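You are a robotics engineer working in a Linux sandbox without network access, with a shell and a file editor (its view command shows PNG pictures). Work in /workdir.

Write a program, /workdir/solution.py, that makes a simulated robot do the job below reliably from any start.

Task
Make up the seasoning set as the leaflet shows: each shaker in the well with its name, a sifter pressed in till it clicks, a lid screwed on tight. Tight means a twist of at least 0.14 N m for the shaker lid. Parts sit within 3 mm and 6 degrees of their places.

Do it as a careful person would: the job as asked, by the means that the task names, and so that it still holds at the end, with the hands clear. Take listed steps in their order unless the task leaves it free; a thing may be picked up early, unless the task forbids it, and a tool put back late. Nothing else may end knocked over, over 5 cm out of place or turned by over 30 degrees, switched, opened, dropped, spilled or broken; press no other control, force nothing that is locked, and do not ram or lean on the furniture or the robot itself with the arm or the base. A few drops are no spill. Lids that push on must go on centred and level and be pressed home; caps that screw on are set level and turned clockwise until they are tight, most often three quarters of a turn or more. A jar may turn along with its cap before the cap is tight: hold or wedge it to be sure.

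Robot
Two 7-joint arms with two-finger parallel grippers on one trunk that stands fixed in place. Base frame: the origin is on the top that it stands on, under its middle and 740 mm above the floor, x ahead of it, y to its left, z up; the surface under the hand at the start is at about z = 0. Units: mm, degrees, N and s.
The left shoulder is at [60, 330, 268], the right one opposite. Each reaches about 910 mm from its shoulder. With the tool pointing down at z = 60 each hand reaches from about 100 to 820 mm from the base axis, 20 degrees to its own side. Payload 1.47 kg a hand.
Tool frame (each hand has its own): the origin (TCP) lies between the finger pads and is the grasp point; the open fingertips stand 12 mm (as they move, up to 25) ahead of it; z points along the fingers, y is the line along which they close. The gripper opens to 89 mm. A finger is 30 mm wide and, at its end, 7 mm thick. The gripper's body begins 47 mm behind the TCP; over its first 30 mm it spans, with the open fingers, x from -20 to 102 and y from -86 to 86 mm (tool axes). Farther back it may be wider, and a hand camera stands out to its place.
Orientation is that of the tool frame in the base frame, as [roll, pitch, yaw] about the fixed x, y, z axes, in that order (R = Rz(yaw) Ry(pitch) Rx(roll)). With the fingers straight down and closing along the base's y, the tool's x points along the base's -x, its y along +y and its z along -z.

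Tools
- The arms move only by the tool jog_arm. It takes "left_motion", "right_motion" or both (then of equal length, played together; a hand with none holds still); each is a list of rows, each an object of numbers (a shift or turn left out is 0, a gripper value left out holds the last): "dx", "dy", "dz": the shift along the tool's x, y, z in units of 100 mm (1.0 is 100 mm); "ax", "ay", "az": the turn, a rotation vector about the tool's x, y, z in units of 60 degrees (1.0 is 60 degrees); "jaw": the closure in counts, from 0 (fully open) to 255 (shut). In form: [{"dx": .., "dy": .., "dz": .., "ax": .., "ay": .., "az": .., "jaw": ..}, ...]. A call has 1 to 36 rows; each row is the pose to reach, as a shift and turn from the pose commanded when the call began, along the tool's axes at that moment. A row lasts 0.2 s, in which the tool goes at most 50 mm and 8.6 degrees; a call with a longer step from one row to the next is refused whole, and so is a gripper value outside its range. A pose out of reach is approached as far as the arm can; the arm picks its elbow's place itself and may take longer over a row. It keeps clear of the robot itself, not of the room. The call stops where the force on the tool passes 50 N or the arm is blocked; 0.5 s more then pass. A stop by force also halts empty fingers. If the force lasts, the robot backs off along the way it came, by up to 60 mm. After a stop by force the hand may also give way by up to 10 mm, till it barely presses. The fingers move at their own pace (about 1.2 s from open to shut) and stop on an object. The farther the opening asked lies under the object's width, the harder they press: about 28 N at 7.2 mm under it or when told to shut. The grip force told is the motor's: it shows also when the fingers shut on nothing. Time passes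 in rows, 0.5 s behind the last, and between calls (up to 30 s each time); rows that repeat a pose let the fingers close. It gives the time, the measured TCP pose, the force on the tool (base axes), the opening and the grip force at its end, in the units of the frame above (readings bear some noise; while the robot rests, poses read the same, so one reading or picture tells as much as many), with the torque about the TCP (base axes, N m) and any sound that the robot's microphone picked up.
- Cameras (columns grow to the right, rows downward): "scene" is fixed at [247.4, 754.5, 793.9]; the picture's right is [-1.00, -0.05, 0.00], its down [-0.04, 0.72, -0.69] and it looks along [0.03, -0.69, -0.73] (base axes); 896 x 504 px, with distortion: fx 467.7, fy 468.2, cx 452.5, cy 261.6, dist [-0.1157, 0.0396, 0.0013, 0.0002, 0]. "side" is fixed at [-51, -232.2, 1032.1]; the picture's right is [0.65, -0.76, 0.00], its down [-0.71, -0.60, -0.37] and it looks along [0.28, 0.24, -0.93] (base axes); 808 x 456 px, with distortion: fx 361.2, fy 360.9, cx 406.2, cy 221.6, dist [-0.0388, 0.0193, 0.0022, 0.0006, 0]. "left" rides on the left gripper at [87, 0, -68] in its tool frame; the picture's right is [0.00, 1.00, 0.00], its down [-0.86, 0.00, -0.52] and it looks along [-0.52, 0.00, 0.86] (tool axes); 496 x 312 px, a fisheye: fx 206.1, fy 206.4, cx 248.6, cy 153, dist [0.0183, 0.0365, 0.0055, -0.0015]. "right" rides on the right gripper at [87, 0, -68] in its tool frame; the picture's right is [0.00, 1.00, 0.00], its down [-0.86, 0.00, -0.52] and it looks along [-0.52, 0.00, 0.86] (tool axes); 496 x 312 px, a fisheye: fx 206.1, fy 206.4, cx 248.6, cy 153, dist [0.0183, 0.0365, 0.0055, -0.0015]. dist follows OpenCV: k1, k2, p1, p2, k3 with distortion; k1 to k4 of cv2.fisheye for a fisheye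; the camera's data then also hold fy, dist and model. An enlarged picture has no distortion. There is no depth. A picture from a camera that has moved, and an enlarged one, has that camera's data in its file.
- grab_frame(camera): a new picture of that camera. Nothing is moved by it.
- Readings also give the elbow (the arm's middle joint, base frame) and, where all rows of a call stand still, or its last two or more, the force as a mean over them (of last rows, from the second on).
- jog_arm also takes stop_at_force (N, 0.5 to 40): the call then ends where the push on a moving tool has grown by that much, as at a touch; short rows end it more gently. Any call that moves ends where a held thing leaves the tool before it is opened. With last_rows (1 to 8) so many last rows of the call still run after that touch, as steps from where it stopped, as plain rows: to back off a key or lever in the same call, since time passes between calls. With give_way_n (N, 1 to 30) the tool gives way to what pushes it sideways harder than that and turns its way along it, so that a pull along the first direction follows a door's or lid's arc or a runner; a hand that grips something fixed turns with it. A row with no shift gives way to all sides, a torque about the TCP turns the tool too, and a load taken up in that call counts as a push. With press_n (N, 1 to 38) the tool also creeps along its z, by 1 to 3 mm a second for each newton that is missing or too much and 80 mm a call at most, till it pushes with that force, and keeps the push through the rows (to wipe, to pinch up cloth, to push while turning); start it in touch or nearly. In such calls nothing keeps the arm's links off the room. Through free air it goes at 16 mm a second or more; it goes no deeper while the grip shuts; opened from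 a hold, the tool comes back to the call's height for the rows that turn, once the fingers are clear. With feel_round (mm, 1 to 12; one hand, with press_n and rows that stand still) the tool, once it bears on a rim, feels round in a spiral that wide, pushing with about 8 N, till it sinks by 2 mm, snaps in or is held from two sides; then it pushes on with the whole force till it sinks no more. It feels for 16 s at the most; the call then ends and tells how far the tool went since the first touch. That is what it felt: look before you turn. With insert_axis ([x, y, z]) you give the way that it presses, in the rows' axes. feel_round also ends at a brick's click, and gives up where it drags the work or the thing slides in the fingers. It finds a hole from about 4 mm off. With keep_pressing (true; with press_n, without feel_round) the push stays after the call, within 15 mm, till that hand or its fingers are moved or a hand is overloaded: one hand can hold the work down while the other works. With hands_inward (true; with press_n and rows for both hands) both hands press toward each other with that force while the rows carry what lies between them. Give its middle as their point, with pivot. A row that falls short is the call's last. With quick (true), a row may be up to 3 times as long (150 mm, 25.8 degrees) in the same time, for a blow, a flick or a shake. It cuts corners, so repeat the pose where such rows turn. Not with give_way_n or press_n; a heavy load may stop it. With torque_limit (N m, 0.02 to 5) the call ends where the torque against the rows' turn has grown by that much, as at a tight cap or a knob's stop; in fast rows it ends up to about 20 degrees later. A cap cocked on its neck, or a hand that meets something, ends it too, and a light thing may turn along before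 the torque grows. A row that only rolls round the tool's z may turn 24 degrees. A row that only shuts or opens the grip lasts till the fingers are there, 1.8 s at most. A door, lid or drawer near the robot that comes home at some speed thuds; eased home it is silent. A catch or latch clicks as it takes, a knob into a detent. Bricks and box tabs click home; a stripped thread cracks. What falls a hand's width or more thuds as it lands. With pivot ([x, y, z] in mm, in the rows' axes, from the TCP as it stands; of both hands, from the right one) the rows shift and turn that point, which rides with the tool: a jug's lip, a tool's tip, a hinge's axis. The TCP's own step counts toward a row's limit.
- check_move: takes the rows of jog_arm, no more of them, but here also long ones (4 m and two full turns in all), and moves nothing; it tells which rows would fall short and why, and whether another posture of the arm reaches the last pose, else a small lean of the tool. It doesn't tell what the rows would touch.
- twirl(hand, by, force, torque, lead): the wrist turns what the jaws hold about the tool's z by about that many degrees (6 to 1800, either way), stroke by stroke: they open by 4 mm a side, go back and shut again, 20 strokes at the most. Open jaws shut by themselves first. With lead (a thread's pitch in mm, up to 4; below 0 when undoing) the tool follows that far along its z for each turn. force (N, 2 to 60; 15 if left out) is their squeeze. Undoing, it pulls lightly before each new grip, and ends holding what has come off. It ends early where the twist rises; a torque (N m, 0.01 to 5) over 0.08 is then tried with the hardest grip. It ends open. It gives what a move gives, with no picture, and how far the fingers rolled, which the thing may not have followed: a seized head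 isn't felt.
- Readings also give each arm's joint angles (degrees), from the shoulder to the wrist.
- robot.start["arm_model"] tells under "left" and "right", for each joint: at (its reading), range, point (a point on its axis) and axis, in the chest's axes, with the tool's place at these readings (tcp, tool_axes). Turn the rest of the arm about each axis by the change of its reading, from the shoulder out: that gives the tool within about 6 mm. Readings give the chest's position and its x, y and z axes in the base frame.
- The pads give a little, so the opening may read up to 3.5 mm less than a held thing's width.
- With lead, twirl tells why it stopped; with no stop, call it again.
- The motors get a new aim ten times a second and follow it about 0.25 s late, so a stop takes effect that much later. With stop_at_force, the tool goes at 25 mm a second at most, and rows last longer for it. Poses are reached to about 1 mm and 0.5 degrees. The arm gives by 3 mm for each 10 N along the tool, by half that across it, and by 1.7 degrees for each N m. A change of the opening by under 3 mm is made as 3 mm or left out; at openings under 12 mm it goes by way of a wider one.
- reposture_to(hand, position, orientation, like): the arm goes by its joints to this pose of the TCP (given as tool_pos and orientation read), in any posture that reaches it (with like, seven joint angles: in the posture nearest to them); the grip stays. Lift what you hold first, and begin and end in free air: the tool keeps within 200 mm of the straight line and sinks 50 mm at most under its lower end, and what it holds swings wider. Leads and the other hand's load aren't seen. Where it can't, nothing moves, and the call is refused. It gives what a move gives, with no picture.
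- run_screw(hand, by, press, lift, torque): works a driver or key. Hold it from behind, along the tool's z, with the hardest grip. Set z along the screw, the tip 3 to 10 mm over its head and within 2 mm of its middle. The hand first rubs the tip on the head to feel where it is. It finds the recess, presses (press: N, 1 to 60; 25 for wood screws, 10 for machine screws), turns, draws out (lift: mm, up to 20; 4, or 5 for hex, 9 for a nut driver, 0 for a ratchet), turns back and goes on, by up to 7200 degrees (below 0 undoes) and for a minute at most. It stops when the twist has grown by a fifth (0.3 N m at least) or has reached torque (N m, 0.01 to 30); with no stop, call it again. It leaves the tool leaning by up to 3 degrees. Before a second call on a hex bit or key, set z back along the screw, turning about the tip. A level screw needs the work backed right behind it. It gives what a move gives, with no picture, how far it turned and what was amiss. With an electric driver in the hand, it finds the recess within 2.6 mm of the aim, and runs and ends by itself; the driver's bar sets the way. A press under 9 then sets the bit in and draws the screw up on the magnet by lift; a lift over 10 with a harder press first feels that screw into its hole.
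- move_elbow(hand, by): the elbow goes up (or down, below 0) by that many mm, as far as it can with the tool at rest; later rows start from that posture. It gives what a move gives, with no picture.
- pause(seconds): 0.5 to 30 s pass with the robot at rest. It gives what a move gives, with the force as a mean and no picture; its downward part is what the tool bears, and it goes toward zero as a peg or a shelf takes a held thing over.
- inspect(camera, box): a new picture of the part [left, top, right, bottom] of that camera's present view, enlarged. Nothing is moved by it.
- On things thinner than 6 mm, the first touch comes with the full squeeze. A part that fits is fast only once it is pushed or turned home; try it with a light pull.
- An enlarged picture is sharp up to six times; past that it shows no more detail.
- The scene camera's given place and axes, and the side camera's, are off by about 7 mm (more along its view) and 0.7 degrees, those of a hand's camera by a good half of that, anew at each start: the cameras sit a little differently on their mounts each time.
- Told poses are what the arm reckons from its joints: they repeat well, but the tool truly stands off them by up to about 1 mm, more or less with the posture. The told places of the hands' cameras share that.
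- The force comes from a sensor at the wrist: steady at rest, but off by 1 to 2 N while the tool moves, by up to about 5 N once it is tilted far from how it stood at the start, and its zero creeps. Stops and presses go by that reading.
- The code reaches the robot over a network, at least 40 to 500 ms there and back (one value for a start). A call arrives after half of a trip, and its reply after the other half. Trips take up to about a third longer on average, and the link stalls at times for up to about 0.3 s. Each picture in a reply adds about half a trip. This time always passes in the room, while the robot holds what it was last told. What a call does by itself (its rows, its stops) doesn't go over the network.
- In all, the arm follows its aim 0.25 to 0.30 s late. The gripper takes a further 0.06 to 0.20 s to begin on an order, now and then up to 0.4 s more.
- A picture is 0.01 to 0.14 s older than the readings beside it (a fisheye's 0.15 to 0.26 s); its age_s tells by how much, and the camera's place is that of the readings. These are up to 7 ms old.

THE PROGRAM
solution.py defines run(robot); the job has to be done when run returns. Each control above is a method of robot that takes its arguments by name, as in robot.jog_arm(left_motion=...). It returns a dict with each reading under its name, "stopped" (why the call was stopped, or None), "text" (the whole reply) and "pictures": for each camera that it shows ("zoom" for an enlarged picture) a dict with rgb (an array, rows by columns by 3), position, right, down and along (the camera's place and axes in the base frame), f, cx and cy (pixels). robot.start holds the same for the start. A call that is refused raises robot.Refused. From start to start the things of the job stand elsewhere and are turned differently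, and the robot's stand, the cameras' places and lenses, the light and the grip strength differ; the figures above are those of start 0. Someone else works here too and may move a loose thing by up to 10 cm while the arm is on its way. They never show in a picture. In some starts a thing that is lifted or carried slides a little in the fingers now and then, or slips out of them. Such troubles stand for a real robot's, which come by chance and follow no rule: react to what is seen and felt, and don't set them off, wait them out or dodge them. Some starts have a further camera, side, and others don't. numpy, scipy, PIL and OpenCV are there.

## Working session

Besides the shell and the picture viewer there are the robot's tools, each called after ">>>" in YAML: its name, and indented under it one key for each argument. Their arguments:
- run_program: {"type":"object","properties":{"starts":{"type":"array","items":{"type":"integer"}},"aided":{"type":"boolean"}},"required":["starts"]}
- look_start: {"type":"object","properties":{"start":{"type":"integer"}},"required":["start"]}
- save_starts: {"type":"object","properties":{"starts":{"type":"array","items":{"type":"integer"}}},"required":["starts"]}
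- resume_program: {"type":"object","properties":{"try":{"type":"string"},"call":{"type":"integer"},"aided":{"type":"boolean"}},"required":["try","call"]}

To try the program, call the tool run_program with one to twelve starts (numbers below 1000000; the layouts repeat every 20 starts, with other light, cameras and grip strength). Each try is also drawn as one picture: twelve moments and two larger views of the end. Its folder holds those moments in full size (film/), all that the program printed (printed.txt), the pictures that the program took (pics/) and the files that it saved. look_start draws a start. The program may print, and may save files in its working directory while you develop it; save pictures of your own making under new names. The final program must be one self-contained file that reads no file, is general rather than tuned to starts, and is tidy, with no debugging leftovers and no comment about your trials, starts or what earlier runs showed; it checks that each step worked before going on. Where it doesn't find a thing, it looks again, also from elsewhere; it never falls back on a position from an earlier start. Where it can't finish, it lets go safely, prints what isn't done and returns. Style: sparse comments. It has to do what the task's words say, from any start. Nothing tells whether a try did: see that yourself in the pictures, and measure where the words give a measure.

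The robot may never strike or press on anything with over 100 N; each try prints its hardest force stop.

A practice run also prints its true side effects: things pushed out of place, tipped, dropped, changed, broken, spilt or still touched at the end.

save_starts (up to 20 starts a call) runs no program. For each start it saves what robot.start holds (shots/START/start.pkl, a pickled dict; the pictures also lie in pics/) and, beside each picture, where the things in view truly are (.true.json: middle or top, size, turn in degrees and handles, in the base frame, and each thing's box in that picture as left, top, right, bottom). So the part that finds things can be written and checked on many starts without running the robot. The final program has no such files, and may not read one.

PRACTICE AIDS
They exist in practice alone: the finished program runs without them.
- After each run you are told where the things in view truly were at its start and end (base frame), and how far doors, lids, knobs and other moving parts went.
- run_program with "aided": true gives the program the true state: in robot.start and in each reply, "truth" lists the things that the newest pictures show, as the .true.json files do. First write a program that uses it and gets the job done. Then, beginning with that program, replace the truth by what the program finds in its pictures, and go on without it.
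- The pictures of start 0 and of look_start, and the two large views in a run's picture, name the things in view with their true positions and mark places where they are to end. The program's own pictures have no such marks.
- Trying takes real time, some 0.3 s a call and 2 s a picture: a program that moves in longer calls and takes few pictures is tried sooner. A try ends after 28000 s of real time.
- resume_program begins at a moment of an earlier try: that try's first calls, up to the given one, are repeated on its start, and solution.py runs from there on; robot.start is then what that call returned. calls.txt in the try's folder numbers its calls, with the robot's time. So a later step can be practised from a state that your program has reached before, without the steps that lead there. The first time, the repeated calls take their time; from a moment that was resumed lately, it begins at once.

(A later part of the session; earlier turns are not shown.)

```bash
cd /workdir/dev && cat p4_find.py p5_plan.py
```

```text
# ---------------------------------------------------------------- finding things

def turns_of(*steps):
    """Turns for pairs of a tilt and the step between the directions to which a thing leans."""
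    return np.array([yawed(a) @ rv([0, tilt, 0]) for tilt, step in steps for a in np.arange(0, 360 if tilt else 90, step)])


def peaks(borders, views, places, turns, heights, blur, count, apart):
    """The best poses, some way apart, out of all places and turns."""
    score = np.stack([agreement(borders, views, np.c_[places, np.full(len(places), z)], np.tile(R, (len(places), 1, 1)), blur)
                      for R, z in zip(turns, heights)], 1)
    best, found = score.max(1), []
    while len(found) < count and best.max() > -np.inf:
        k = best.argmax()
        turn = score[k].argmax()
        found.append((at_height(places[k], heights[turn]), turns[turn]))
        best[np.linalg.norm(places - places[k], axis=1) < apart] = -np.inf
    return found


def grid(low, high, step):
    return np.stack(np.meshgrid(*(np.arange(a, b + step / 2, step) for a, b in zip(low, high))), -1).reshape(-1, 2).astype(float)


def find_large(kind, views, low, high):
    """The block, a board or the leaflet, somewhere between two corners."""
    lean = rv([-LEAFLET_LEAN * (kind == 'leaflet'), 0, 0])
    yaws = np.arange(0, 90, 7.5) if 'board' in kind else np.arange(-135, -44, 5)
    turns, height = rz(np.radians(yaws)) @ lean, SIZE[kind][2] / 2 * lean[2, 2]
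    borders = BORDERS[kind][::len(BORDERS[kind]) // 40]
    tries = [search(Thing(kind, p, R), views, (8, 8, 0, 0, 0, 3), (12, 8, 6, 4, 3), count=120)
             for p, R in peaks(borders, views, grid(low, high, 14), turns, [height] * len(turns), 12, 3, 30)]
    if tries:
        return fit(max(tries, key=lambda t: t.score), views, (6, 6, 0, 0, 0, 3), (4, 3))


def settle_shaker(shaker, views):
    shaker = search(shaker, views, (4, 4, 4, 9, 9, 9), (5, 4, 3.5, 3, 2.5), BORDERS['shaker'][::2], 150)
    return search(shaker, views, (1.5, 1.5, 1.5, 4, 4, 4), (2.5, 2, 1.5, 1.5), count=120)


def liveliest(views, places, share):
    """The places around which the pictures look least like plain wood."""
    ball = 20 * unit(lattice((-1, -1, -1), (1, 1, 1), 1)) + np.c_[places, np.full(len(places), 40)][:, None]
    spread = np.array([sample(view.tinted, view.project(ball), 2 * view.scale(ball.mean((0, 1))))[..., 1].std(1) for view in views])
    mean = np.nansum(spread, 0) / (np.isfinite(spread).sum(0) + 0.3)
    return places[mean >= np.quantile(mean, 1 - share)]


def distinct(things, least, apart):
    kept = []
    for thing in sorted(things, key=lambda t: -t.score):
        if thing.score > least and all(np.linalg.norm(thing.p - other.p) > apart for other in kept):
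            kept.append(thing)
    return kept


def find_shakers(views, places, count):
    turns = turns_of((0, 18), (25, 60), (50, 40), (72, 30), (90, 20), (180, 30))
    heights = np.abs(turns[:, 2, ::2]) @ (21, 36) + np.where(turns[:, 2, 2] > 0.9, 8, 2)
    broad = BORDERS['shaker'][BORDERS['shaker']['room'] > 2][::2]
    places = liveliest(views, places, min(500 / len(places), 1))
    starts = peaks(broad, views, places, turns, heights, 5, count, 16)
    return distinct([settle_shaker(Thing('shaker', p, R), views) for p, R in starts], 0.15, 40)


def lettering(view, thing, middle, right, up, width, height):
    """The dark print in a field on a thing, cut to its extent; None where the field is not in sight."""
    u, v = np.meshgrid(np.linspace(-0.5, 0.5, 160), np.linspace(0.5, -0.5, 48))
    points = thing.place(middle + u[..., None] * width * np.array(right) + v[..., None] * height * np.array(up))
    if not view.sees(points).all():
        return None
    light = sample(view.tinted, view.project(points), 0.7)[..., 0]
    return cut(cv2.morphologyEx(light, cv2.MORPH_BLACKHAT, np.ones((23, 13))))


def cut(ink):
    ink = np.clip(ink / (np.percentile(ink, 95) + 1e-6), 0, 1)
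    rows = np.flatnonzero(np.percentile(ink, 85, 1) > 0.45)
    if len(rows) < 5:
        return np.zeros(64 * 12)
    ink = ink[rows[0]:rows[-1] + 1].astype(np.float32)
    columns = np.flatnonzero(ink.max(0) > 0.35)
    ink = cv2.resize(ink[:, columns[0]:columns[-1] + 1], (64, 12), interpolation=cv2.INTER_AREA)
    ink = cv2.GaussianBlur(ink, (0, 0), 0.9).ravel()
    return unit(ink - ink.mean())


def written(word):
    letters = [cv2.putText(np.zeros((90, 70), np.uint8), letter, (10, 70), cv2.FONT_HERSHEY_SIMPLEX, 2, 255, 8)
               for letter in word.upper()]
    return cut(np.hstack([np.pad(letter[:, letter.any(0)], ((0, 0), (3, 3))) for letter in letters]))


WORDS = np.array([written(word) for word in SPICES])


def read_label(shaker, views):
    """How like each spice's name the labels in sight are."""
    total, weight = np.zeros(len(SPICES)), 1e-6
    for view, turn in itertools.product(views, rz(np.arange(4) * np.pi / 2)):
        side = shaker.moved(shaker.p, shaker.R @ turn)
        shown = unit(view.position - side.place([21, 0, 4])) @ side.R[:, 0]
        ink = lettering(view, side, (21.2, 0, 4.15), (0, 1, 0), UP, 30.5, 9.5) if shown > 0.25 else None
        if ink is not None:
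            total, weight = total + shown ** 2 * WORDS @ ink, weight + shown ** 2
    return total / weight


def read_wells(block, views):
    """The number of the well for each spice."""
    inks = [[lettering(view, block, (x, -30, 15), (1, 0, 0), (0, 1, 0), 66, 22) for view in views] for x in WELL_X]
    likeness = [sum((WORDS @ ink for ink in well if ink is not None), np.zeros(len(SPICES))) for well in inks]
    return {SPICES[spice]: int(well) for well, spice in zip(*linear_sum_assignment(likeness, maximize=True))}


DISC = circle(0, 0, 0, 18.5, GREY, 7, 20)


def spun(sifter, views):
    """A sifter, turned so that its holes lie on those in the pictures."""
    R = sifter.R @ rz(np.radians(np.arange(0, 60, 3.0)))
    return sifter.moved(sifter.p, R[agreement(SIFTER_HOLES, views, np.tile(sifter.p, (len(R), 1)), R, 1.8).argmax()])


def settle_cap(cap, views):
    """Fits a lid or a sifter, whatever its tilt."""
    rim = BORDERS[cap.kind][:40] if cap.kind == 'sifter' else BORDERS['lid']
    turns = turns_of((0, 90), (22, 60), (42, 45))
    tops = cap.place([0, 0, cap.half[2]]) + np.c_[grid((-3, -3), (3, 3), 3), np.zeros(9)]
    p, R = (tops[:, None] - cap.half[2] * turns[:, :, 2]).reshape(-1, 3), np.tile(turns, (len(tops), 1, 1))
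    best = agreement(rim, views, p, R, 3).argmax()
    cap = search(cap.moved(p[best], R[best]), views, (2.5, 2.5, 3, 9, 9, 0), (4, 3, 2, 1.5, 1.5, 1), rim, 150)
    if cap.kind == 'sifter':
        cap = search(spun(cap, views), views, (1, 1, 1, 3, 3, 3), (1.8, 1.5, 1), count=120)
    return fit(cap, views, (3, 3, 3, 8, 8, 8), (1.5, 1))


def holes_show(sifter, views):
    """How much darker than the flange a sifter's holes look."""
    return agreement(SIFTER_HOLES, views, sifter.p[None], sifter.R[None], 1.8)[0]


def find_caps(views, places, count):
    found = []
    for top, _ in peaks(DISC, views, places, [np.eye(3)] * 3, (12, 21, 30), 6, count, 25):
        top = search(Thing('lid', top), views, (3, 3, 4, 0, 0, 0), (6, 4, 3), DISC, 100).p
        cap = settle_cap(Thing('sifter', top - UP * SIZE['sifter'][2] / 2), views)
        if holes_show(cap, views) < 0:
            cap = settle_cap(Thing('lid', top - UP * SIZE['lid'][2] / 2), views)
        cap.score = cap.match
        found.append(cap)
    return distinct([cap for cap in found if cap.tilt < 52], 0.33, 25)


def see_level(thing, view, reach):
    """Fits a thing whose height and tilt are known."""
    borders = CLOSE_BORDERS[thing.kind]
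    plain = borders[~np.isin(borders, SIFTER_HOLES)]
    places = grid((-reach, -reach), (reach, reach), 0.4)
    places = thing.p + np.c_[places, np.zeros(len(places))]
    thing = thing.moved(places[agreement(plain, [view], places, np.tile(thing.R, (len(places), 1, 1)), 0.5).argmax()])
    thing = spun(thing, [view]) if thing.kind == 'sifter' else thing
    return fit(thing, [view], (2, 2, 0, 0, 0, 3 * (thing.kind == 'sifter')), (1, 0.6, 0.5, 0.4), borders=borders)


def see_held(held, view, axes):
    """Where a thing sits between the fingers, in which it may have slid or swung; axes are the tool's."""
    borders, spread = CLOSE_BORDERS[held.kind], np.array([3, 1.2, 3, 0.3, 6, 0])
    spin = np.array([0, 0, 0, 0, 0, 3 if held.kind == 'sifter' else 0.3])
    starts = [see_level(held, view, 5)] if held.kind in ROUND else []
    for shift in (0, 4.5, -4.5):
        near = search(held.moved(held.p + shift * axes[:, 0]), [view], spread, (3, 3, 2.5, 2, 1.5), borders[borders['room'] >= 2], 250, axes)
        near = spun(near, [view]) if held.kind == 'sifter' else near
        near = search(near, [view], spread / 3 + spin, (1.8, 1.5, 1, 0.7, 0.5), borders, 200, axes)
        far = near.place([0, 0, near.half[2]]) - near.half[0] * axes[:, 0]
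        for turn in rv(np.outer(np.linspace(-6, 6, 9 if held.kind == 'lid' else 3), axes[:, 1])):
            starts.append(near.moved(far + turn @ (near.p - far), turn @ near.R))
    return max((fit(start, [view], 2 * spread + spin + 0.3, (1, 0.6, 0.5, 0.4), borders=borders, axes=axes) for start in starts),
               key=lambda t: t.match)
# ---------------------------------------------------------------- choosing poses

Grasp = namedtuple('Grasp', 'arm load opening')

# Where the pads meet a thing: height over its middle, offset along the tool's x, depth behind the fingertips.
STRAIGHT_CONTACT = {'shaker': (10, 0, 12), 'sifter': (3.5, 0, 4), 'lid': (2.5, 0, 7.5)}
SLANTED_CONTACTS = {'shaker': ((10, 0, 12), (10, 0, 7), (0, 0, 12), (0, 0, 7)),
                    'sifter': ((3.5, 0, 3.5), (3.5, 8, 3), (3.5, -8, 3)), 'lid': ((3, 0, 6), (3, 8, 6), (3, -8, 6))}
APPROACH, LIFT, STEEPEST = 65.0, 45.0, 61.0
REGRASP, SECOND_REGRASP = 18.0, 55.0
TABLE = Thing('table', (300, 0, -50), size=(3000, 3000, 100))


def post(x, y, radius, low, high):
    return Thing('post', (x, y, (low + high) / 2), size=(2 * radius, 2 * radius, high - low))


def cheapest(options, more):
    """Yields (cost, option) by rising cost; options come with a first cost, and more adds the rest when needed."""
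    heap = [(cost, k, False, option) for k, (cost, option) in enumerate(options)]
    heapq.heapify(heap)
    while heap and heap[0][0] < np.inf:
        cost, k, whole, option = heapq.heappop(heap)
        if whole:
            yield cost, option
        else:
            heapq.heappush(heap, (cost + more(*option), k, True, option))


def squeeze(room, least, ample):
    """The cost of passing near something."""
    return np.inf if room < least else 8 * max((ample - room) / (ample - least), 0) ** 2


def holding(thing, load):
    """The tool's pose when it holds a thing that way."""
    R = thing.R @ load.R.T
    return thing.p - R @ load.p, R


def slant(R):
    return np.degrees(np.arccos(np.clip(-R[2, 2], -1, 1)))


def stood(load):
    """The held thing, set upright on the table by the least turn."""
    return load.moved(UP * load.half[2], rv(-lean_of(FLIP @ load.R[:, 2])) @ FLIP @ load.R)


@functools.cache
def loads(kind):
    """The ways to hold a thing, as its poses in the tool's frame, each with the cost of what has to follow."""
    found, width = [], SIZE[kind][1]
    for swing in range(-170, 181, 10) if kind == 'shaker' else range(-50, 51, 10):
        for height, aside, depth in SLANTED_CONTACTS[kind] if swing else [STRAIGHT_CONTACT[kind]]:
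            R = ry(np.radians(swing)) @ FLIP
            load = Thing(kind, (aside, 0, tip_reach(width) - depth) - height * R[:, 2], R)
            p, R = holding(stood(load), load)
            stands = slant(R) < STEEPEST and gap(HAND_BODY @ R.T + p, [TABLE]) > 8
            cost = 0 if not swing else (REGRASP if stands else SECOND_REGRASP) + abs(swing) / 20 - depth / 4 + 3
            found += [(cost, load.moved(load.p, load.R @ yawed(roll))) for roll in range(0, 360, 15 if kind in ROUND else 90)]
    return found


def grasps(thing, around, supports, well, dislike):
    """Ways to take a thing that is bound for a well, the best first; around holds each arm's obstacles."""
    def more(arm, load, opening):
        p, R = holding(thing, load)
        hand = hand_points(opening) @ R.T
        cost = squeeze(gap(hand_points(2 * thing.half[1]) @ R.T + p, supports), 1.5, 4.5)
        for point in (p, p - 0.5 * APPROACH * R[:, 2], p - APPROACH * R[:, 2], p + LIFT * UP):
            if cost < np.inf:
                cost += squeeze(gap(hand + point, around[arm]), 2.5, 12) / 2
        if cost < np.inf:
            cost += max(arm.chain.strain(p, R), arm.chain.strain(p - APPROACH * R[:, 2], R)) + dislike(arm, p, R)
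        return cost

    options = []
    for arm in around:
        onward = min(arm.chain.strain(well, facing(heading)) for heading in (0, 90, -90))
        for cost, load in loads(thing.kind):
            lean = slant(holding(thing, load)[1])
            if lean < STEEPEST:
                cost += (lean / 25) ** 2 + (0 if cost else min(onward, REGRASP))
                options += [(cost + extra, Grasp(arm, load, 2 * thing.half[1] + play)) for play, extra in ((20, 0), (9, 3))]
    return cheapest(options, more)


def viewpoints(arm, target, distance, obstacles, wish):
    """Poses from which the hand's camera looks at a thing; wish rates a heading."""
    def more(p, R):
        cost = arm.chain.strain(p, R)
        if cost < np.inf:
            hidden = np.any([t.hides(points, p + R @ CAMERA_AT) for t in obstacles if t.kind != 'post'], 0)
            cost += squeeze(gap(hand @ R.T + p, obstacles), CLEARANCE + 2, 35) + 20 * hidden.mean()
        return cost

    hand, points, options = hand_points(arm.width), target.outline(step=25), []
    points = points[points[:, 2] >= target.p[2]]
    for heading, pitch, further in itertools.product(range(-180, 180, 15), (0, -20, 20), (0, 50, 110)):
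        R = facing(heading, pitch)
        p = target.p - R @ (CAMERA_AT + (distance + further) * CAMERA_AXES[2])
        options.append((wish(heading) + abs(pitch) / 5 + further / 20, (p, R)))
    return cheapest(options, more)


def resting_places(arm, boards, obstacles):
    """Poses in which the held thing can be put down: upright if the grip allows it, else lying."""
    def more(thing):
        p, R = holding(thing, load)
        ends = (p, p - APPROACH * R[:, 2], p + LIFT * UP)
        cost = squeeze(gap(HAND_BODY @ R.T + p, [TABLE, *boards]), 5, 14)
        cost += sum(squeeze(gap(hand @ R.T + point, obstacles), 12, 30) for point in ends)
        return cost if cost == np.inf else cost + max(arm.chain.strain(point, R) for point in ends)

    load, hand = arm.load, hand_points(arm.width + 11)
    spots = grid((170, -330), (440, 560), 15)
    edge = np.min([box_distance(((spots - b.p[:2]) @ b.R[:2, :2]), b.half[:2]) for b in boards] + [np.full(len(spots), 99)], 0)
    spots = np.c_[spots, np.where(edge < 0, BOARD_TOP, 0)]
    room = np.min([t.distance(spots + 20 * UP) for t in obstacles], 0)
    cost = np.linalg.norm(spots[:, :2] - arm.p[:2], axis=1) / 80 + (np.clip(90 - room, 0, None) / 15) ** 2
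    cost += np.clip(np.abs(np.linalg.norm((spots - arm.chain.shoulder)[:, :2], axis=1) - 430) - 130, 0, None) / 8
    options, upright = [], stood(load)
    lying = [] if load.kind in ROUND else [(SECOND_REGRASP, upright.moved(UP * load.half[0], rv([90, 0, 0]) @ yawed(roll)))
                                           for roll in range(0, 360, 90)]
    for first, rest in [(0, upright)] + lying:
        lean = slant(holding(rest, load)[1])
        reach = np.abs(rest.outline()[:, :2]).max() + 14
        fits = np.flatnonzero((np.abs(edge) > reach) & (room > reach + 10))
        for k, yaw in itertools.product(fits[np.argsort(cost[fits])[:80:2]], range(0, 360, 30)):
            if lean < STEEPEST + 4:
                options.append((first + cost[k] + (lean / 25) ** 2, (rest.moved(spots[k] + rest.p, yawed(yaw) @ rest.R),)))
    return cheapest(options, more)
```

```bash
cd /workdir/dev && cat p6_job.py
```

```text
# ---------------------------------------------------------------- the job

KINDS = ('shaker', 'sifter', 'lid')
SEAT = {'shaker': NECK_TOP - 36, 'sifter': SIFTER_TOP - 5.5, 'lid': LID_TOP - 10}  # heights of the middle, when home
ENTRY = {'shaker': 20.0, 'sifter': 7.0, 'lid': 16.0}  # how far over its seat a part first meets what takes it
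SINK = {'shaker': 17.0, 'sifter': 2.2, 'lid': 6.0}  # how far past that it has to get while it is held
REST = {'left': ((330, 560, 300), 30), 'right': ((440, -300, 300), 20)}

# The survey: the camera's place and heading, with the hand high over everything.
STATIONS = {'left': ((300, -30, -90), (460, 130, 0), (300, 230, -90), (460, 430, 0), (300, 620, 90)),
            'right': ((300, -380, -90), (480, -200, 0), (280, 50, 90))}
HALVES = ((90, 0, 270, 200), (226, 0, 406, 200))
SURVEY_HEIGHT = 295.0
AREAS = {'shaker': ((90, 110), (540, 680)), 'cap': ((0, -440), (520, 170))}


class Job:
    def __init__(self, robot):
        readings = dict(robot.start)
        self.left, self.right = self.arms = [Arm(robot, side, readings) for side in ('left', 'right')]
        self.fixtures = [post(0, 0, 56, 0, 110), post(0, 0, 30, 110, 1000), Thing('wall', (300, -590, 500), size=(2000, 200, 1000))]
        self.fixtures += [post(*arm.chain.shoulder[:2], 66, 0, 340) for arm in self.arms]
        self.unseen = [Thing('unseen', (650, 150, 135), size=(560, 1400, 270)), Thing('unseen', (300, 150, 50), size=(700, 1400, 100))]
        self.block, self.boards, self.wells = None, [], {}
        self.loose, self.lost = [], None
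        self.stacks = {spice: [] for spice in SPICES}
        self.unsecured = None
        self.active = self.left
        self.failures = []  # the tool's poses for grasps that came to nothing
        self.misses = self.setbacks = 0

    # ---- what is where

    def other(self, arm):
        return self.left if arm is self.right else self.right

    def seat(self, spice, kind):
        return Thing(kind, self.block.place([WELL_X[self.wells[spice]], WELL_Y, SEAT[kind] - self.block.half[2]]), self.block.R)

    def placed(self):
        return [self.seat(spice, kind) for spice, stack in self.stacks.items() for kind in stack]

    def obstacles(self, arm, but=None):
        other = self.other(arm)
        things = self.fixtures + self.unseen + self.loose
        things += [post(*other.chain.shoulder[:2], 122, 190, 340), post(*REST[other.side][0][:2], 110, 270, 700)]
        things += [] if self.block is None else [self.block, *self.placed()]
        return [t for t in things if t is not but]

    def note(self, things):
        """Takes things into the list of loose ones, unless something is known to be in their place."""
        for thing in things:
            if all(t.distance(thing.p) > (8 if t in self.loose else 0) for t in self.obstacles(self.left)):
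                self.loose.append(thing)

    def waiting(self, kind):
        """The spices that are ready for a part of this kind."""
        return [spice for spice, stack in self.stacks.items() if len(stack) == KINDS.index(kind)]

    # ---- moving and looking

    def park(self, arm):
        place, heading = REST[arm.side]
        if np.linalg.norm(arm.p - place) > 10:
            arm.travel(place, facing(heading), self.obstacles(arm) + self.boards + [TABLE])

    def go(self, arm, p, R, onward=()):
        self.park(self.other(arm))
        self.active = arm
        arm.travel(p, R, self.obstacles(arm) + self.boards + [TABLE], onward)

    def first_reached(self, options, reach):
        """Goes to the first of some options that the arm gets to."""
        reason = 'there is no pose for it'
        for _, option in itertools.islice(options, 12):
            try:
                reach(*option)
                return option
            except Slipped:
                raise
            except Trouble as trouble:
                reason = trouble
        raise Trouble(reason)

    def look(self, arm, target, distance, margin, wish):
        options = viewpoints(arm, target, distance, self.obstacles(arm, target) + [TABLE], wish)
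        self.first_reached(options, lambda p, R: self.go(arm, p, R))
        return arm.picture(target.outline(margin))

    def look_round(self, arm, target, distance, margin):
        """Two pictures of a thing from different sides; after a setback they are taken from new ones."""
        outward = bearing(target.p - arm.chain.shoulder) + (-45, 45, 0, -90, 90)[self.setbacks % 5]
        first = self.look(arm, target, distance, margin, lambda h: abs(wrap(h - outward)) / 20)
        before = heading_and_lean(arm.R)[0]
        return [first, self.look(arm, target, distance, margin, lambda h: abs(abs(wrap(h - before)) - 90) / 8)]

    def sweep(self, arm):
        views, shift = [], yawed(137 * self.setbacks)[:, 0] * 30 * bool(self.setbacks)
        for x, y, heading in STATIONS[arm.side]:
            R = facing(heading)
            try:
                self.go(arm, at_height((x, y, 0) + shift - R @ CAMERA_AT, SURVEY_HEIGHT), R)
                views += [arm.zoom(box) for box in HALVES]
            except Trouble as trouble:
                print('left out a viewpoint:', trouble)
        return views

    def study_block(self, arm):
        """Learns how the hand's camera sits, from pictures of the block."""
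        headings = (90, 0, -90, -130, 50) if arm is self.left else (0, 90, 150, 140, -40)
        middle = Thing('middle', self.block.p + 15 * UP, self.block.R, (130, 100, 2))
        views = [self.look(arm, self.block if k < 3 else middle, 345 if k < 3 else 230, 16, lambda h: abs(wrap(h - heading)) / 10)
                 for k, heading in enumerate(headings)]
        self.block = calibrate(arm, views, self.block)
        if self.block.match < 0.5:
            raise Trouble('the block is not seen clearly')
        return views

    def survey(self):
        left = self.sweep(self.left)
        self.block = find_large('block', left, (130, -50), (450, 320))
        leaflet = find_large('leaflet', left, (380, -100), (720, 420))
        if self.block is None or self.block.match < 0.1:
            raise Trouble('the block is not found')
        self.wells = read_wells(self.block, self.study_block(self.left))
        leaflet = fit(search(leaflet, left, (6, 6, 0, 0, 0, 2), (8, 6, 4, 3)), left, (6, 6, 0, 0, 0, 3), (4, 3))
        right = self.sweep(self.right)
        self.study_block(self.right)
        if leaflet.match > 0.3:
            behind = yawed(leaflet.yaw)
            self.unseen = [leaflet, Thing('wall', leaflet.p + behind @ (0, 200, 0), behind, (2000, 200, 2000))]
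        boards = [find_large('shaker board', left, (130, 230), (470, 620)), find_large('lid board', right, (130, -370), (470, 0))]
        self.boards = [board for board in boards if board is not None and board.match > 0.2]
        self.note(self.detect('shaker', left, AREAS['shaker'], 10)[:4])
        self.note(self.detect('cap', right, AREAS['cap'], 14)[:10])

    def detect(self, kind, views, area, count):
        places = grid(*area, 8 if kind == 'shaker' else 6)
        fixed = [t for t in self.fixtures + [self.block]]
        places = places[np.min([t.distance(np.c_[places, np.full(len(places), 10)]) for t in fixed], 0) > 8]
        return (find_shakers if kind == 'shaker' else find_caps)(views, places, count)

    def nearest_arm(self, point):
        return min(self.arms, key=lambda arm: abs(np.linalg.norm((point - arm.chain.shoulder)[:2]) - 430))

    def seek(self, kind, around):
        """Looks for a part round the place where it was lost, or else everywhere."""
        if around is not None:
            area = Thing('area', at_height(around, 20), size=(230, 230, 2))
            views = self.look_round(self.nearest_arm(area.p), area, 330, 20)
            self.note(self.detect(kind, views, (area.p[:2] - 130, area.p[:2] + 130), 8))
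        else:
            views = self.sweep(self.left) + self.sweep(self.right)
            self.note(self.detect(kind, views, (AREAS['cap'][0], AREAS['shaker'][1]), 16))

    def examine(self, arm, part):
        """Finds a part's pose exactly, and reads a shaker's name."""
        views = self.look_round(arm, part, 215, 20)
        self.loose.remove(part)
        found = self.detect(part.kind, views, (part.p[:2] - 16, part.p[:2] + 16), 3 if part.kind == 'shaker' else 1)
        found = [fit(t, views, (2, 2, 2, 4, 4, 4), blockers=self.loose + self.placed()) for t in found[:1]]
        if not found or found[0].match < 0.4:
            self.lost = part.p
            self.failures.append((part.p, np.eye(3)))
            raise Trouble(f'the {part.name} is not where it was seen')
        thing = found[0]
        if thing.tilt < (7 if thing.kind == 'lid' else 4):
            thing.R = yawed(thing.yaw)
            thing.p[2] = min((0, BOARD_TOP), key=lambda z: abs(thing.p[2] - thing.half[2] - z)) + thing.half[2]
            thing = fit(thing, views, (2, 2, 0.3, 0, 0, 2), (1.5, 1))
        self.loose = [t for t in self.loose if t.distance(thing.p) > 0] + [thing]
        if thing.kind != part.kind:
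            raise Trouble(f'what seemed a {part.kind} is a {thing.kind}')
        if thing.kind == 'shaker':
            likeness = read_label(thing, views)
            thing.name = SPICES[likeness.argmax()]
            if np.ptp(np.sort(likeness)[-2:]) < 0.15 or self.stacks[thing.name]:
                thing.name = thing.kind
                self.failures.append((part.p, np.eye(3)))
                raise Trouble('a shaker\'s label is not readable')
        return thing

    # ---- taking and putting down

    def destination(self, thing):
        return thing.name if thing.name in SPICES else self.waiting(thing.kind)[0]

    def grasps(self, thing):
        def dislike(arm, p, R):
            return 1.5 * (arm is not self.active) + sum(
                (4 + 8 * (np.linalg.norm(rotvec(R.T @ tried)) < 25)) * (np.linalg.norm(p - place) < 30) for place, tried in self.failures)

        well = at_height(self.seat(self.destination(thing), thing.kind).p, 100)
        return grasps(thing, {arm: self.obstacles(arm, thing) for arm in self.arms}, self.boards + [TABLE], well, dislike)

    def fetch(self, kind):
        """Takes the part of this kind that is easiest to get at."""
        def reach(arm, load, opening):
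            p, R = holding(part, load)
            self.go(arm, p - APPROACH * R[:, 2], R, [(p, R)])
            arm.grip(opening)

        plans = [(*next(self.grasps(part), (999, None)), part) for part in self.loose if part.kind == kind]
        _, plan, part = min(plans, key=lambda item: item[0])
        part = self.examine(plan.arm if plan else self.nearest_arm(part.p), part)
        arm, load, _ = self.first_reached(self.grasps(part), reach)
        self.loose.remove(part)
        self.lost = part.p
        view = arm.picture(part.outline(10))
        seen = search(part, [view], (1.5, 1.5, 0, 0, 0, 0), (3, 2, 1.5), count=100)
        seen = fit(seen, [view], (2, 2, 0.3, 0, 0, 0), (1.5, 1), self.loose)
        if seen.match < 0.3:
            self.failures.append(holding(part, load))
            raise Trouble(f'the {part.name} has been moved')
        self.take(arm, seen, load)
        self.lost, self.misses = None, 0 if part.tilt < 1 and slant(load.R) < 1 else np.inf
        arm.glide(arm.p + LIFT * UP)

    def take(self, arm, part, load):
        p, R = holding(part, load)
        back = p - APPROACH * R[:, 2]
        touched = arm.feel(p - 6 * R[:, 2], 6, 5) or arm.settle(p - 5 * R[:, 2], R) or arm.feel(p, 4)
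        if np.linalg.norm(arm.p - p) < 4.5:
            if touched:
                arm.glide(arm.p - 2.5 * R[:, 2])
            opening = arm.width
            arm.grip(0)
            if -4 < arm.width - 2 * part.half[1] < 2.5:
                arm.load = part.moved((part.p - arm.p) @ arm.R * (1, 0, 1), load.R)
                return
            arm.grip(opening)
        self.failures.append((p, R))
        arm.glide(back)
        raise Trouble(f'the fingers did not get round the {part.name}')

    def put_down(self, arm):
        """Sets the held part on a free place, from where it can be taken in a better way."""
        def promising(thing):
            cost = next(self.grasps(thing), (np.inf,))[0]
            return cost < (REGRASP if thing.tilt < 1 else SECOND_REGRASP)

        def reach(thing):
            p, R = holding(thing, arm.load)
            self.go(arm, p + LIFT * UP, R, [(p, R), (p - APPROACH * R[:, 2], R)])

        places = resting_places(arm, self.boards, self.obstacles(arm))
        thing, = self.first_reached((option for option in places if promising(*option[1])), reach)
        p, R = holding(thing, arm.load)
        if not arm.feel(p + 8 * UP, 4, 5):
            arm.feel(p - 12 * UP, 2.5, 1.5)
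        thing.p[:2] = arm.held.p[:2]
        arm.release()
        self.loose.append(thing)
        arm.glide(arm.p - APPROACH * R[:, 2])

    # ---- fitting the parts

    def gauge_load(self, arm):
        """Sees how the held part sits in the fingers."""
        held = see_held(arm.held, arm.picture(arm.held.outline(8)), arm.R)
        if held.match > 0.4:
            arm.load = held.moved((held.p - arm.p) @ arm.R, arm.R.T @ held.R)
        if held.match < 0.4 or slant(arm.load.R) > (12 if held.kind == 'shaker' else 7):
            self.misses = np.inf
            raise Trouble(f'the {held.name} does not sit well in the fingers')

    def gauge_seat(self, arm, spice, kind):
        """Sees where a part has to go."""
        seat = self.seat(spice, kind)
        if kind == 'shaker':
            view = arm.picture(seat.place(lattice((-100, -62, -16), (100, 38, -16), 50)))
            seen = search(self.block, [view], (2, 2, 0, 0, 0, 1), (5, 4, 3, 2), count=100)
            seen = fit(seen, [view], (3, 3, 1.5, 0.3, 0.3, 2), (2, 1.2, 0.8), [arm.held] + self.placed())
            seat = Thing(kind, seen.place([WELL_X[self.wells[spice]], WELL_Y, 15]) + UP * (SEAT[kind] - 30), yawed(seen.yaw))
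        else:
            mark = Thing('neck', at_height(seat.p, NECK_TOP)) if kind == 'sifter' else self.seat(spice, 'sifter')
            seen = see_closely(mark, arm.picture(mark.outline(12)), arm.R, (2, 2, 0.5, 0, 0, 0))
            seat.p += seen.p - mark.p
        if seen.match < 0.4:
            self.find_block(arm)
            raise Trouble(f'the place for the {spice} {kind} was not where it had been')
        self.block.p[:2] += (seat.p - self.seat(spice, kind).p)[:2]
        return seat

    def find_block(self, arm):
        area = Thing('area', self.block.p + 90 * UP, self.block.R, (400, 250, 2))
        views = self.look_round(arm, area, 330, 0)
        block = find_large('block', views, self.block.p[:2] - 120, self.block.p[:2] + 120)
        if block is not None and block.match > 0.3:
            self.block = block

    def insert(self, arm):
        """Lowers the held part into its well, or into or over its shaker's neck, and lets go of it."""
        kind, spice = arm.load.kind, self.destination(arm.load)
        seat, obstacles = self.seat(spice, kind), self.obstacles(arm)

        def poses(turn):
            p, R = holding(seat.moved(seat.p, yawed(turn) @ seat.R), arm.load)
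            return [(p + (ENTRY[kind] + 25) * UP - 50 * R[:, 0], R), (p + (ENTRY[kind] + 8) * UP, R), (p + 6 * UP, R)]

        def more(turn):
            (beside, R), _, (home, _) = run = poses(turn)
            cost = max(arm.chain.strain(*pose) for pose in run) + 6 * abs(R[:, 0] @ seat.R[:, 0]) ** 2
            cost += squeeze(gap(arm.shape() @ R.T + beside, obstacles), CLEARANCE, 22)
            cost += squeeze(gap(HAND_BODY @ R.T + home, obstacles), 8, 25)
            if kind == 'lid' and cost < np.inf:
                cost += max(arm.chain.roll(arm.chain.easiest(home, R)) - 40, 0) / 4
            return cost

        def reach(turn):
            beside, *onward = poses(turn)
            self.go(arm, *beside, onward)

        self.misses += 1
        self.first_reached(cheapest([(0, (turn,)) for turn in range(0, 360, 15 if kind in ROUND else 90)], more), reach)
        self.gauge_load(arm)
        seat, held = self.gauge_seat(arm, spice, kind), arm.held
        level = rv(-lean_of(held.R[:, 2])) @ held.R
        seat.R = level if kind in ROUND else yawed(held.yaw + wrap(seat.yaw - held.yaw, 90))
        p, R = holding(seat, arm.load)
        entry = p + ENTRY[kind] * UP
        arm.glide(entry + 9 * UP, R)
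        arm.feel(entry + 3 * UP, 4)
        arm.settle(entry + 3 * UP, R)
        arm.heard = ''
        arm.feel(p - 3 * UP, 3.5, 1.5)
        if entry[2] - arm.p[2] < SINK[kind]:
            arm.glide(entry + 20 * UP)
            raise Trouble(f'the {held.name} did not go in')
        arm.release()
        self.stacks[spice].append(kind)
        if kind == 'shaker':
            arm.glide(arm.p + APPROACH * UP)
        else:
            self.unsecured = (arm, spice, seat)

    def press_sifter(self, arm, spice, seat):
        top = seat.p + UP * (seat.half[2] + tip_reach(0))
        R = facing(heading_and_lean(arm.R)[0])
        arm.glide(top + 14 * UP, R)
        arm.grip(0)
        arm.settle(top + 8 * UP, R)
        arm.feel(top - 2 * UP, 4, 1.5)
        for force in (18, 26, 34):
            if not re.search('snap|click', arm.heard):
                arm.jog([{}] * 5, press_n=force)
        clicked = re.search('snap|click', arm.heard)
        arm.glide(top + 30 * UP, R)
        arm.grip(54)
        if not clicked:
            raise Trouble(f'the {spice} sifter did not click')

    def screw_lid(self, arm, spice, seat):
        rolled = 0.0
        for _ in range(2):
            text = arm.call('twirl', hand=arm.side, by=720, force=20, torque=LID_TORQUE, lead=THREAD_PITCH)['text']
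            rolled += sum(map(float, re.findall(r'fingers rolled: (-?[\d.]+)', text)))
            tight = 'rose to the torque' in text
            if tight:
                break
        arm.glide(arm.p + 45 * UP)
        if not tight or rolled < 270:
            raise Trouble(f'the {spice} lid did not come tight')

    # ---- the whole

    def advance(self, kind):
        """Does the next piece of work on the parts of one kind."""
        arm = next((arm for arm in self.arms if arm.load is not None), None)
        if self.unsecured:
            work, self.unsecured = self.unsecured, None
            (self.press_sifter if kind == 'sifter' else self.screw_lid)(*work)
        elif arm:
            (self.insert if self.misses < 4 else self.put_down)(arm)
        elif self.lost is not None or not any(part.kind == kind for part in self.loose):
            around, self.lost = self.lost, None
            self.seek(kind, around)
        else:
            self.fetch(kind)

    def make_up(self):
        self.survey()
        for kind in KINDS:
            for _ in range(45):
                if not self.waiting(kind) and not self.unsecured:
                    break
                try:
                    self.advance(kind)
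                except Trouble as trouble:
                    print(trouble.args[0])
                    self.setbacks += 1
                    if isinstance(trouble, Slipped):
                        self.lost = trouble.args[1].p

    def finish(self):
        for arm in self.arms:
            try:
                if arm.load is not None:
                    self.put_down(arm)
                self.park(arm)
            except Trouble as trouble:
                print(trouble.args[0])
        for spice, stack in self.stacks.items():
            for kind in KINDS[len(stack):]:
                print(f'not done: the {spice} {kind}')


def run(robot):
    job = Job(robot)
    try:
        job.make_up()
    except Trouble as trouble:
        print(trouble.args[0])
    job.finish()
```

```bash
cd /workdir/dev && cat dbg.py lg.py lib.py calls.py ed.py x_head.py; ls -la . .. ../tries 2>/dev/null | head -120
```

```text
# ======== debugging (not part of the program)
import pickle as _pickle, time as _time, traceback as _tb, sys as _sys
np.set_printoptions(precision=1, suppress=True, linewidth=200)
_LOG = []; _T0 = _time.time(); _J = []
_NAMES = {'lid': 'shaker lid'}
def _truth(job, thing):
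    th = job.left.readings.get('truth') or []
    c = [t for t in th if t['name'].endswith(_NAMES.get(thing.kind, thing.kind))]
    if not c: return ''
    t = min(c, key=lambda t: np.linalg.norm(t['centre'] - thing.p))
    return ' | truth %s d=%s tilt %s yaw %s' % (t['name'], thing.p - t['centre'], t['tilt'], t['yaw'])
def _say(t): return '%s %s tilt %.1f yaw %.1f s%.2f m%.2f' % (t.name, t.p, t.tilt, t.yaw, t.score, t.match)
_call = Arm.call
def _logged(self, control, **a):
    where = [f.name for f in _tb.extract_stack()[:-1]]
    where = '/'.join(w for w in where[where.index('_main') + 2:] if w not in ('make_up', 'advance', 'first_reached', '<lambda>', 'reach', 'jog', 'line', 'wrapped', '<listcomp>'))
    load = None if self.load is None else (self.load.kind, self.load.p.copy(), self.load.R.copy())
    try:
        r = _call(self, control, **a)
    except Trouble as e:
        print('   !!', where, control, str(e.args[0])[:300]); raise
    finally:
        _LOG.append(dict(where=where, control=control, side=self.side, p=self.p, R=self.R, width=self.width, q=self.joints, load=load, mount=self.mount.copy(),
                         t=self.readings['time'], force=self.readings[self.side + '_wrist_force'], stopped=self.readings['stopped'], truth=self.readings.get('truth'), text=self.readings['text'],
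                         args=a, picture=self.readings['pictures'].get('zoom') if control == 'inspect' else None))
    extra = [l for l in r['text'].split('\n') if re.match('heard|fingers rolled|strokes|.*leant|.*hardest', l) and 'so far' not in l]
    if (r['stopped'] and 'as much as was asked' not in r['stopped']) or extra: print('   #%d' % len(_LOG), where, control, self.p, 'w', self.width, (r['stopped'] or '')[:150], extra)
    return r
Arm.call = _logged
def _wrap(name, after):
    f = getattr(Job, name)
    def wrapped(self, *a, **k):
        t = _time.process_time(); r = f(self, *a, **k)
        print('#%d t%.0f cpu%.1f %s:' % (len(_LOG), self.left.readings['time'], _time.process_time() - t, name), after(self, r, *a)); return r
    setattr(Job, name, wrapped)
def _loadsay(arm): return 'load %s lean %s' % (arm.load.p, lean_of(FLIP @ arm.load.R[:, 2])[:2])
_wrap('survey', lambda j, r: '%s %s %s\n  ' % (j.wells, j.left.mount, j.right.mount) + '\n  '.join(_say(t) for t in [j.block] + j.unseen[:1] + j.boards + j.loose))
_wrap('examine', lambda j, r, arm, part: arm.side + ' ' + _say(r) + _truth(j, r))
_wrap('take', lambda j, r, arm, part, load: '%s p %s head %.0f slant %.0f w %.1f %s' % (arm.side, arm.p, heading_and_lean(arm.R)[0], slant(arm.R), arm.width, _loadsay(arm)))
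_wrap('put_down', lambda j, r, arm: _say(j.loose[-1]) + ' slant %.0f' % slant(arm.R))
_wrap('seek', lambda j, r, kind, around: '%s %s\n  ' % (kind, around) + '\n  '.join(_say(t) for t in j.loose[-2:]))
_wrap('gauge_load', lambda j, r, arm: _loadsay(arm) + _truth(j, arm.held))
_wrap('gauge_seat', lambda j, r, arm, spice, kind: '%s %s head %.0f' % (spice, r.p, heading_and_lean(arm.R)[0]))
_feel = Arm.feel
def _fl(self, p, force, step=2.0):
    r = _feel(self, p, force, step)
    if force == 3.5: print('   felt down to', self.held.p, 'short of goal', self.p - p, 'F', self.readings[self.side + '_wrist_force'], _truth(_J[0], self.held))
    return r
Arm.feel = _fl
_init = Job.__init__
def _ini(self, robot): _J.append(self); _init(self, robot)
Job.__init__ = _ini
_release = Arm.release
def _rel(self):
    print('   release at', self.held.p, 'F', self.readings[self.side + '_wrist_force']); _release(self)
_main = run
_main.__code__ = _main.__code__.replace(co_name='_main')
def run(robot):
    try: _main(robot)
    except Exception: _tb.print_exc(file=_sys.stdout)
    finally:
        _pickle.dump(dict(log=_LOG, start=dict(robot.start)), open('log.pkl', 'wb'))
        print('calls', len(_LOG), 'pictures', sum(e['picture'] is not None for e in _LOG), 'real', round(_time.time() - _T0), 'cpu', round(_time.process_time()))
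from lib import *
def getlog(run):
    r=glob.glob('/workdir/runs/%s*'%run)[0]
    d=pickle.load(open(r+'/log.pkl','rb'))
    for k,e in enumerate(d['log']): e['k']=k+1
    final={s:[e['mount'] for e in d['log'] if e['side']==s][-1] for s in ('left','right')}
    for e in d['log']:
        if e['picture'] is not None:
            a=FakeArm(e['side']); a.mount=final[e['side']]; e['view']=lambda e=e,a=a: View(e['picture'],a,e['width'])
    return d['log']
def held_of(e):
    k,p,R=e['load']; return Thing(k,e['p']+e['R']@p,e['R']@R)
def true_near(e,kind,p):
    c=[t for t in (e['truth'] or []) if t['name'].endswith({'lid':'shaker lid'}.get(kind,kind))]
    return min(c,key=lambda t:np.linalg.norm(t['centre']-p)) if c else None
def label(img,s):
    cv2.putText(img,s,(5,22),0,0.7,(255,255,0),2); return img
import sys, glob, time; sys.path.insert(0,'/workdir/dev')
from show import *
for f in sorted(glob.glob('/workdir/dev/p[0-5]_*.py')): exec(compile(open(f).read(), f, 'exec'))
np.set_printoptions(precision=2, suppress=True, linewidth=170)
class FakeArm:
    def __init__(s, side): s.side=side; s.mount=np.zeros(6); s.wood=np.zeros(3)
def views_of(d):
    arms={s:FakeArm(s) for s in ('left','right')}
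    out=[]
    for e in d['log']:
        v=View(e['picture'],arms[e['side']],e['width']); v.tag=e['tag']; v.side=e['side']; out.append(v)
    return arms,out
def truth_of(d,name): 
    seen=[t for t in d['truth'] if t['name']==name]
    if not seen:
        for e in d['log']:
            seen=[t for t in (e['truth'] or []) if t['name']==name]
            if seen: break
    return seen
def rectify(view, thing, origin, u, v, ur, vr, res):
    U,V=np.meshgrid(np.arange(ur[0],ur[1],res)+res/2,np.arange(vr[0],vr[1],res)+res/2)
    P=thing.place(np.array(origin,float)+U[...,None]*np.array(u,float)+V[...,None]*np.array(v,float))
    return sample(view.colours,view.project(P),0.7)
CAL=pickle.load(open('/workdir/dev/cal.pkl','rb'))
def calibrated(i):
    d=load(i); arms,V=views_of(d)
    for s in arms: arms[s].mount=CAL[i,s][0].copy()
    return d,arms,V
def draw(view, things, borders=None, col=(0,255,255), img=None):
    img=(np.clip(view.picture['rgb']*(150/np.percentile(view.picture['rgb'],95)),0,255).astype(np.uint8) if img is None else img).copy()
    for t in things:
        b=BORDERS[t.kind] if borders is None else borders
        P=t.place(b['at']); ok=(unit(view.position-P)*(b['face']@t.R.T)).sum(1)>0.15
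        for u,ex in zip(view.project(P[ok]),b['exact'][ok]):
            if np.abs(u).max()<2000: cv2.circle(img,tuple((u*16).round().astype(int).tolist()),28,col if ex else (255,0,255),-1,cv2.LINE_AA,4)
    return img
from lg import *
import sys
L=getlog(sys.argv[1]); a,b=int(sys.argv[2]),int(sys.argv[3]); kind=sys.argv[4] if len(sys.argv)>4 else None
np.set_printoptions(precision=1)
for e in L[a-1:b]:
    t=true_near(e,kind,e['p']) if kind else None
    A=e['args']; m=A.get(e['side']+'_motion'); 
    d={k:v for k,v in A.items() if 'motion' not in k and k not in('hand','like','camera')}
    if m and 'jaw' in m[-1]: d['jaw']=round(m[-1]['jaw'])
    if 'position' in d: d={'to':np.round(d['position'])}
    h,l=heading_and_lean(e['R'])
    print(e['k'],'%.0f'%e['t'],e['side'][0],e['where'][-32:],e['p'],'h%.0f'%h,l[:2],'w',e['width'],'F',e['force'],d,(e['stopped'] or '')[:30],(t['centre'],t['tilt']) if t else '', re.findall('heard:.*',e['text']) or '')
def sub(f,a,b):
    s=open(f).read(); assert s.count(a)==1,(f,a,s.count(a)); open(f,'w').write(s.replace(a,b))
def redef(f,name,text,indent=''):
    """replace a def (up to the next def/class/comment block at the same or lower indent)"""
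    import re
    L=open(f).read().split('\n')
    i=[k for k,l in enumerate(L) if l.startswith(indent+'def '+name+'(')]; assert len(i)==1,(name,i)
    i=i[0]; j=i+1
    while j<len(L) and (not L[j].strip() or L[j].startswith(indent+' ')): j+=1
    while not L[j-1].strip(): j-=1
    L[i:j]=text.strip('\n').split('\n') if text else []
    open(f,'w').write('\n'.join(L))
import numpy as np
def show(tag,r):
    p=np.array(r['right_tool_pos'])
    t=[t for t in r.get('truth',[]) if t['name']=='sifter']
    t=min(t,key=lambda t:np.linalg.norm(t['centre']-p)) if t else None
    print(tag,r['right_tool_pos'],'w',r['right_gripper_width'],'g',r['right_gripper_force'],'F',r['right_wrist_force'],'T',r['right_wrist_torque'],t and (t['centre'],t['tilt'],t['yaw']),[l for l in r['text'].split('\n') if 'heard' in l],(r['stopped'] or '')[:40])
def pic(robot): robot.inspect(camera='right',box=[190,130,310,250])
.:
total 2740
drwxr-xr-x 2 agent agent    4096 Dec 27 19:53 .
drwxr-xr-x 8 agent agent    4096 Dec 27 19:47 ..
-rw-r--r-- 1 agent agent    4051 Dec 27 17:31 base.py
-rwxr-xr-x 1 agent agent     325 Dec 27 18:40 build.sh
-rw-r--r-- 1 agent agent    9893 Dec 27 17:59 cal.pkl
-rw-r--r-- 1 agent agent     744 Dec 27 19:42 calls.py
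-rw-r--r-- 1 agent agent   25333 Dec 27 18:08 caps.pkl
-rw-r--r-- 1 agent agent    2853 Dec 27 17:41 collect.py
-rw-r--r-- 1 agent agent     203 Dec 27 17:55 data.py
-rw-r--r-- 1 agent agent    4225 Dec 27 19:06 dbg.py
-rw-r--r-- 1 agent agent    2048 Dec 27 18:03 e_reach.py
-rw-r--r-- 1 agent agent     610 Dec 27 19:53 ed.py
-rw-r--r-- 1 agent agent    1503 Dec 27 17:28 exp.py
-rw-r--r-- 1 agent agent 2520512 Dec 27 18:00 faces.pkl
-rw-r--r-- 1 agent agent    1277 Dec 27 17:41 fake.py
-rw-r--r-- 1 agent agent    2678 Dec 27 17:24 kin.py
-rw-r--r-- 1 agent agent     814 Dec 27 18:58 lg.py
-rw-r--r-- 1 agent agent    1843 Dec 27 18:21 lib.py
-rw-r--r-- 1 agent agent     618 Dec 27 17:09 mont.py
-rw-r--r-- 1 agent agent    6207 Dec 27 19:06 p0_geom.py
-rw-r--r-- 1 agent agent   12643 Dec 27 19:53 p1_arm.py
-rw-r--r-- 1 agent agent    2686 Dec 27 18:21 p2_view.py
-rw-r--r-- 1 agent agent   11459 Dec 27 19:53 p3_fit.py
-rw-r--r-- 1 agent agent    9251 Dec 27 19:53 p4_find.py
-rw-r--r-- 1 agent agent    6754 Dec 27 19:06 p5_plan.py
-rw-r--r-- 1 agent agent   19762 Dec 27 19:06 p6_job.py
-rw-r--r-- 1 agent agent   13430 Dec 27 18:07 shakers.pkl
-rw-r--r-- 1 agent agent     766 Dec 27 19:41 show.py
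-rw-r--r-- 1 agent agent     810 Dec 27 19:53 t1.py
-rw-r--r-- 1 agent agent     899 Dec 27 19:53 t2.py
-rw-r--r-- 1 agent agent     489 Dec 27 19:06 t_a.py
-rw-r--r-- 1 agent agent     605 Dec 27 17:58 t_cal.py
-rw-r--r-- 1 agent agent    1592 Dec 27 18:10 t_find.py
-rw-r--r-- 1 agent agent     823 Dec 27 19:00 t_held.py
-rw-r--r-- 1 agent agent     688 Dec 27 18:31 t_lab.py
-rw-r--r-- 1 agent agent     725 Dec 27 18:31 t_lab2.py
-rw-r--r-- 1 agent agent    2575 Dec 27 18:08 t_lid.py
-rw-r--r-- 1 agent agent     826 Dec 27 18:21 t_read.py
-rw-r--r-- 1 agent agent    2830 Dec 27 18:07 t_reg.py
-rw-r--r-- 1 agent agent    2191 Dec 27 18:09 t_reg2.py
-rw-r--r-- 1 agent agent    1271 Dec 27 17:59 t_sh.py
-rw-r--r-- 1 agent agent    1277 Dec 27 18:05 t_sh2.py
-rw-r--r-- 1 agent agent     535 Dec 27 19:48 x_head.py
-rw-r--r-- 1 agent agent     716 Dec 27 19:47 x_release.py

..:
total 36
drwxr-xr-x  8 agent agent 4096 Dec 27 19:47 .
drwxr-xr-x 22 root  root  4096 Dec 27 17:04 ..
drwxr-xr-x  2 agent agent 4096 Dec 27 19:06 __pycache__
drwxr-xr-x  2 agent agent 4096 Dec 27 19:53 dev
drwxr-xr-x  2 agent agent 4096 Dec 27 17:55 pics
drwxr-xr-x 36 agent agent 4096 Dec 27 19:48 runs
drwxr-xr-x 22 agent agent 4096 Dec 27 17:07 shots
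-rw-r--r--  1 agent agent  860 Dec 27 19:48 solution.py
drwxr-xr-x  3 agent agent 4096 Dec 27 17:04 start0
```

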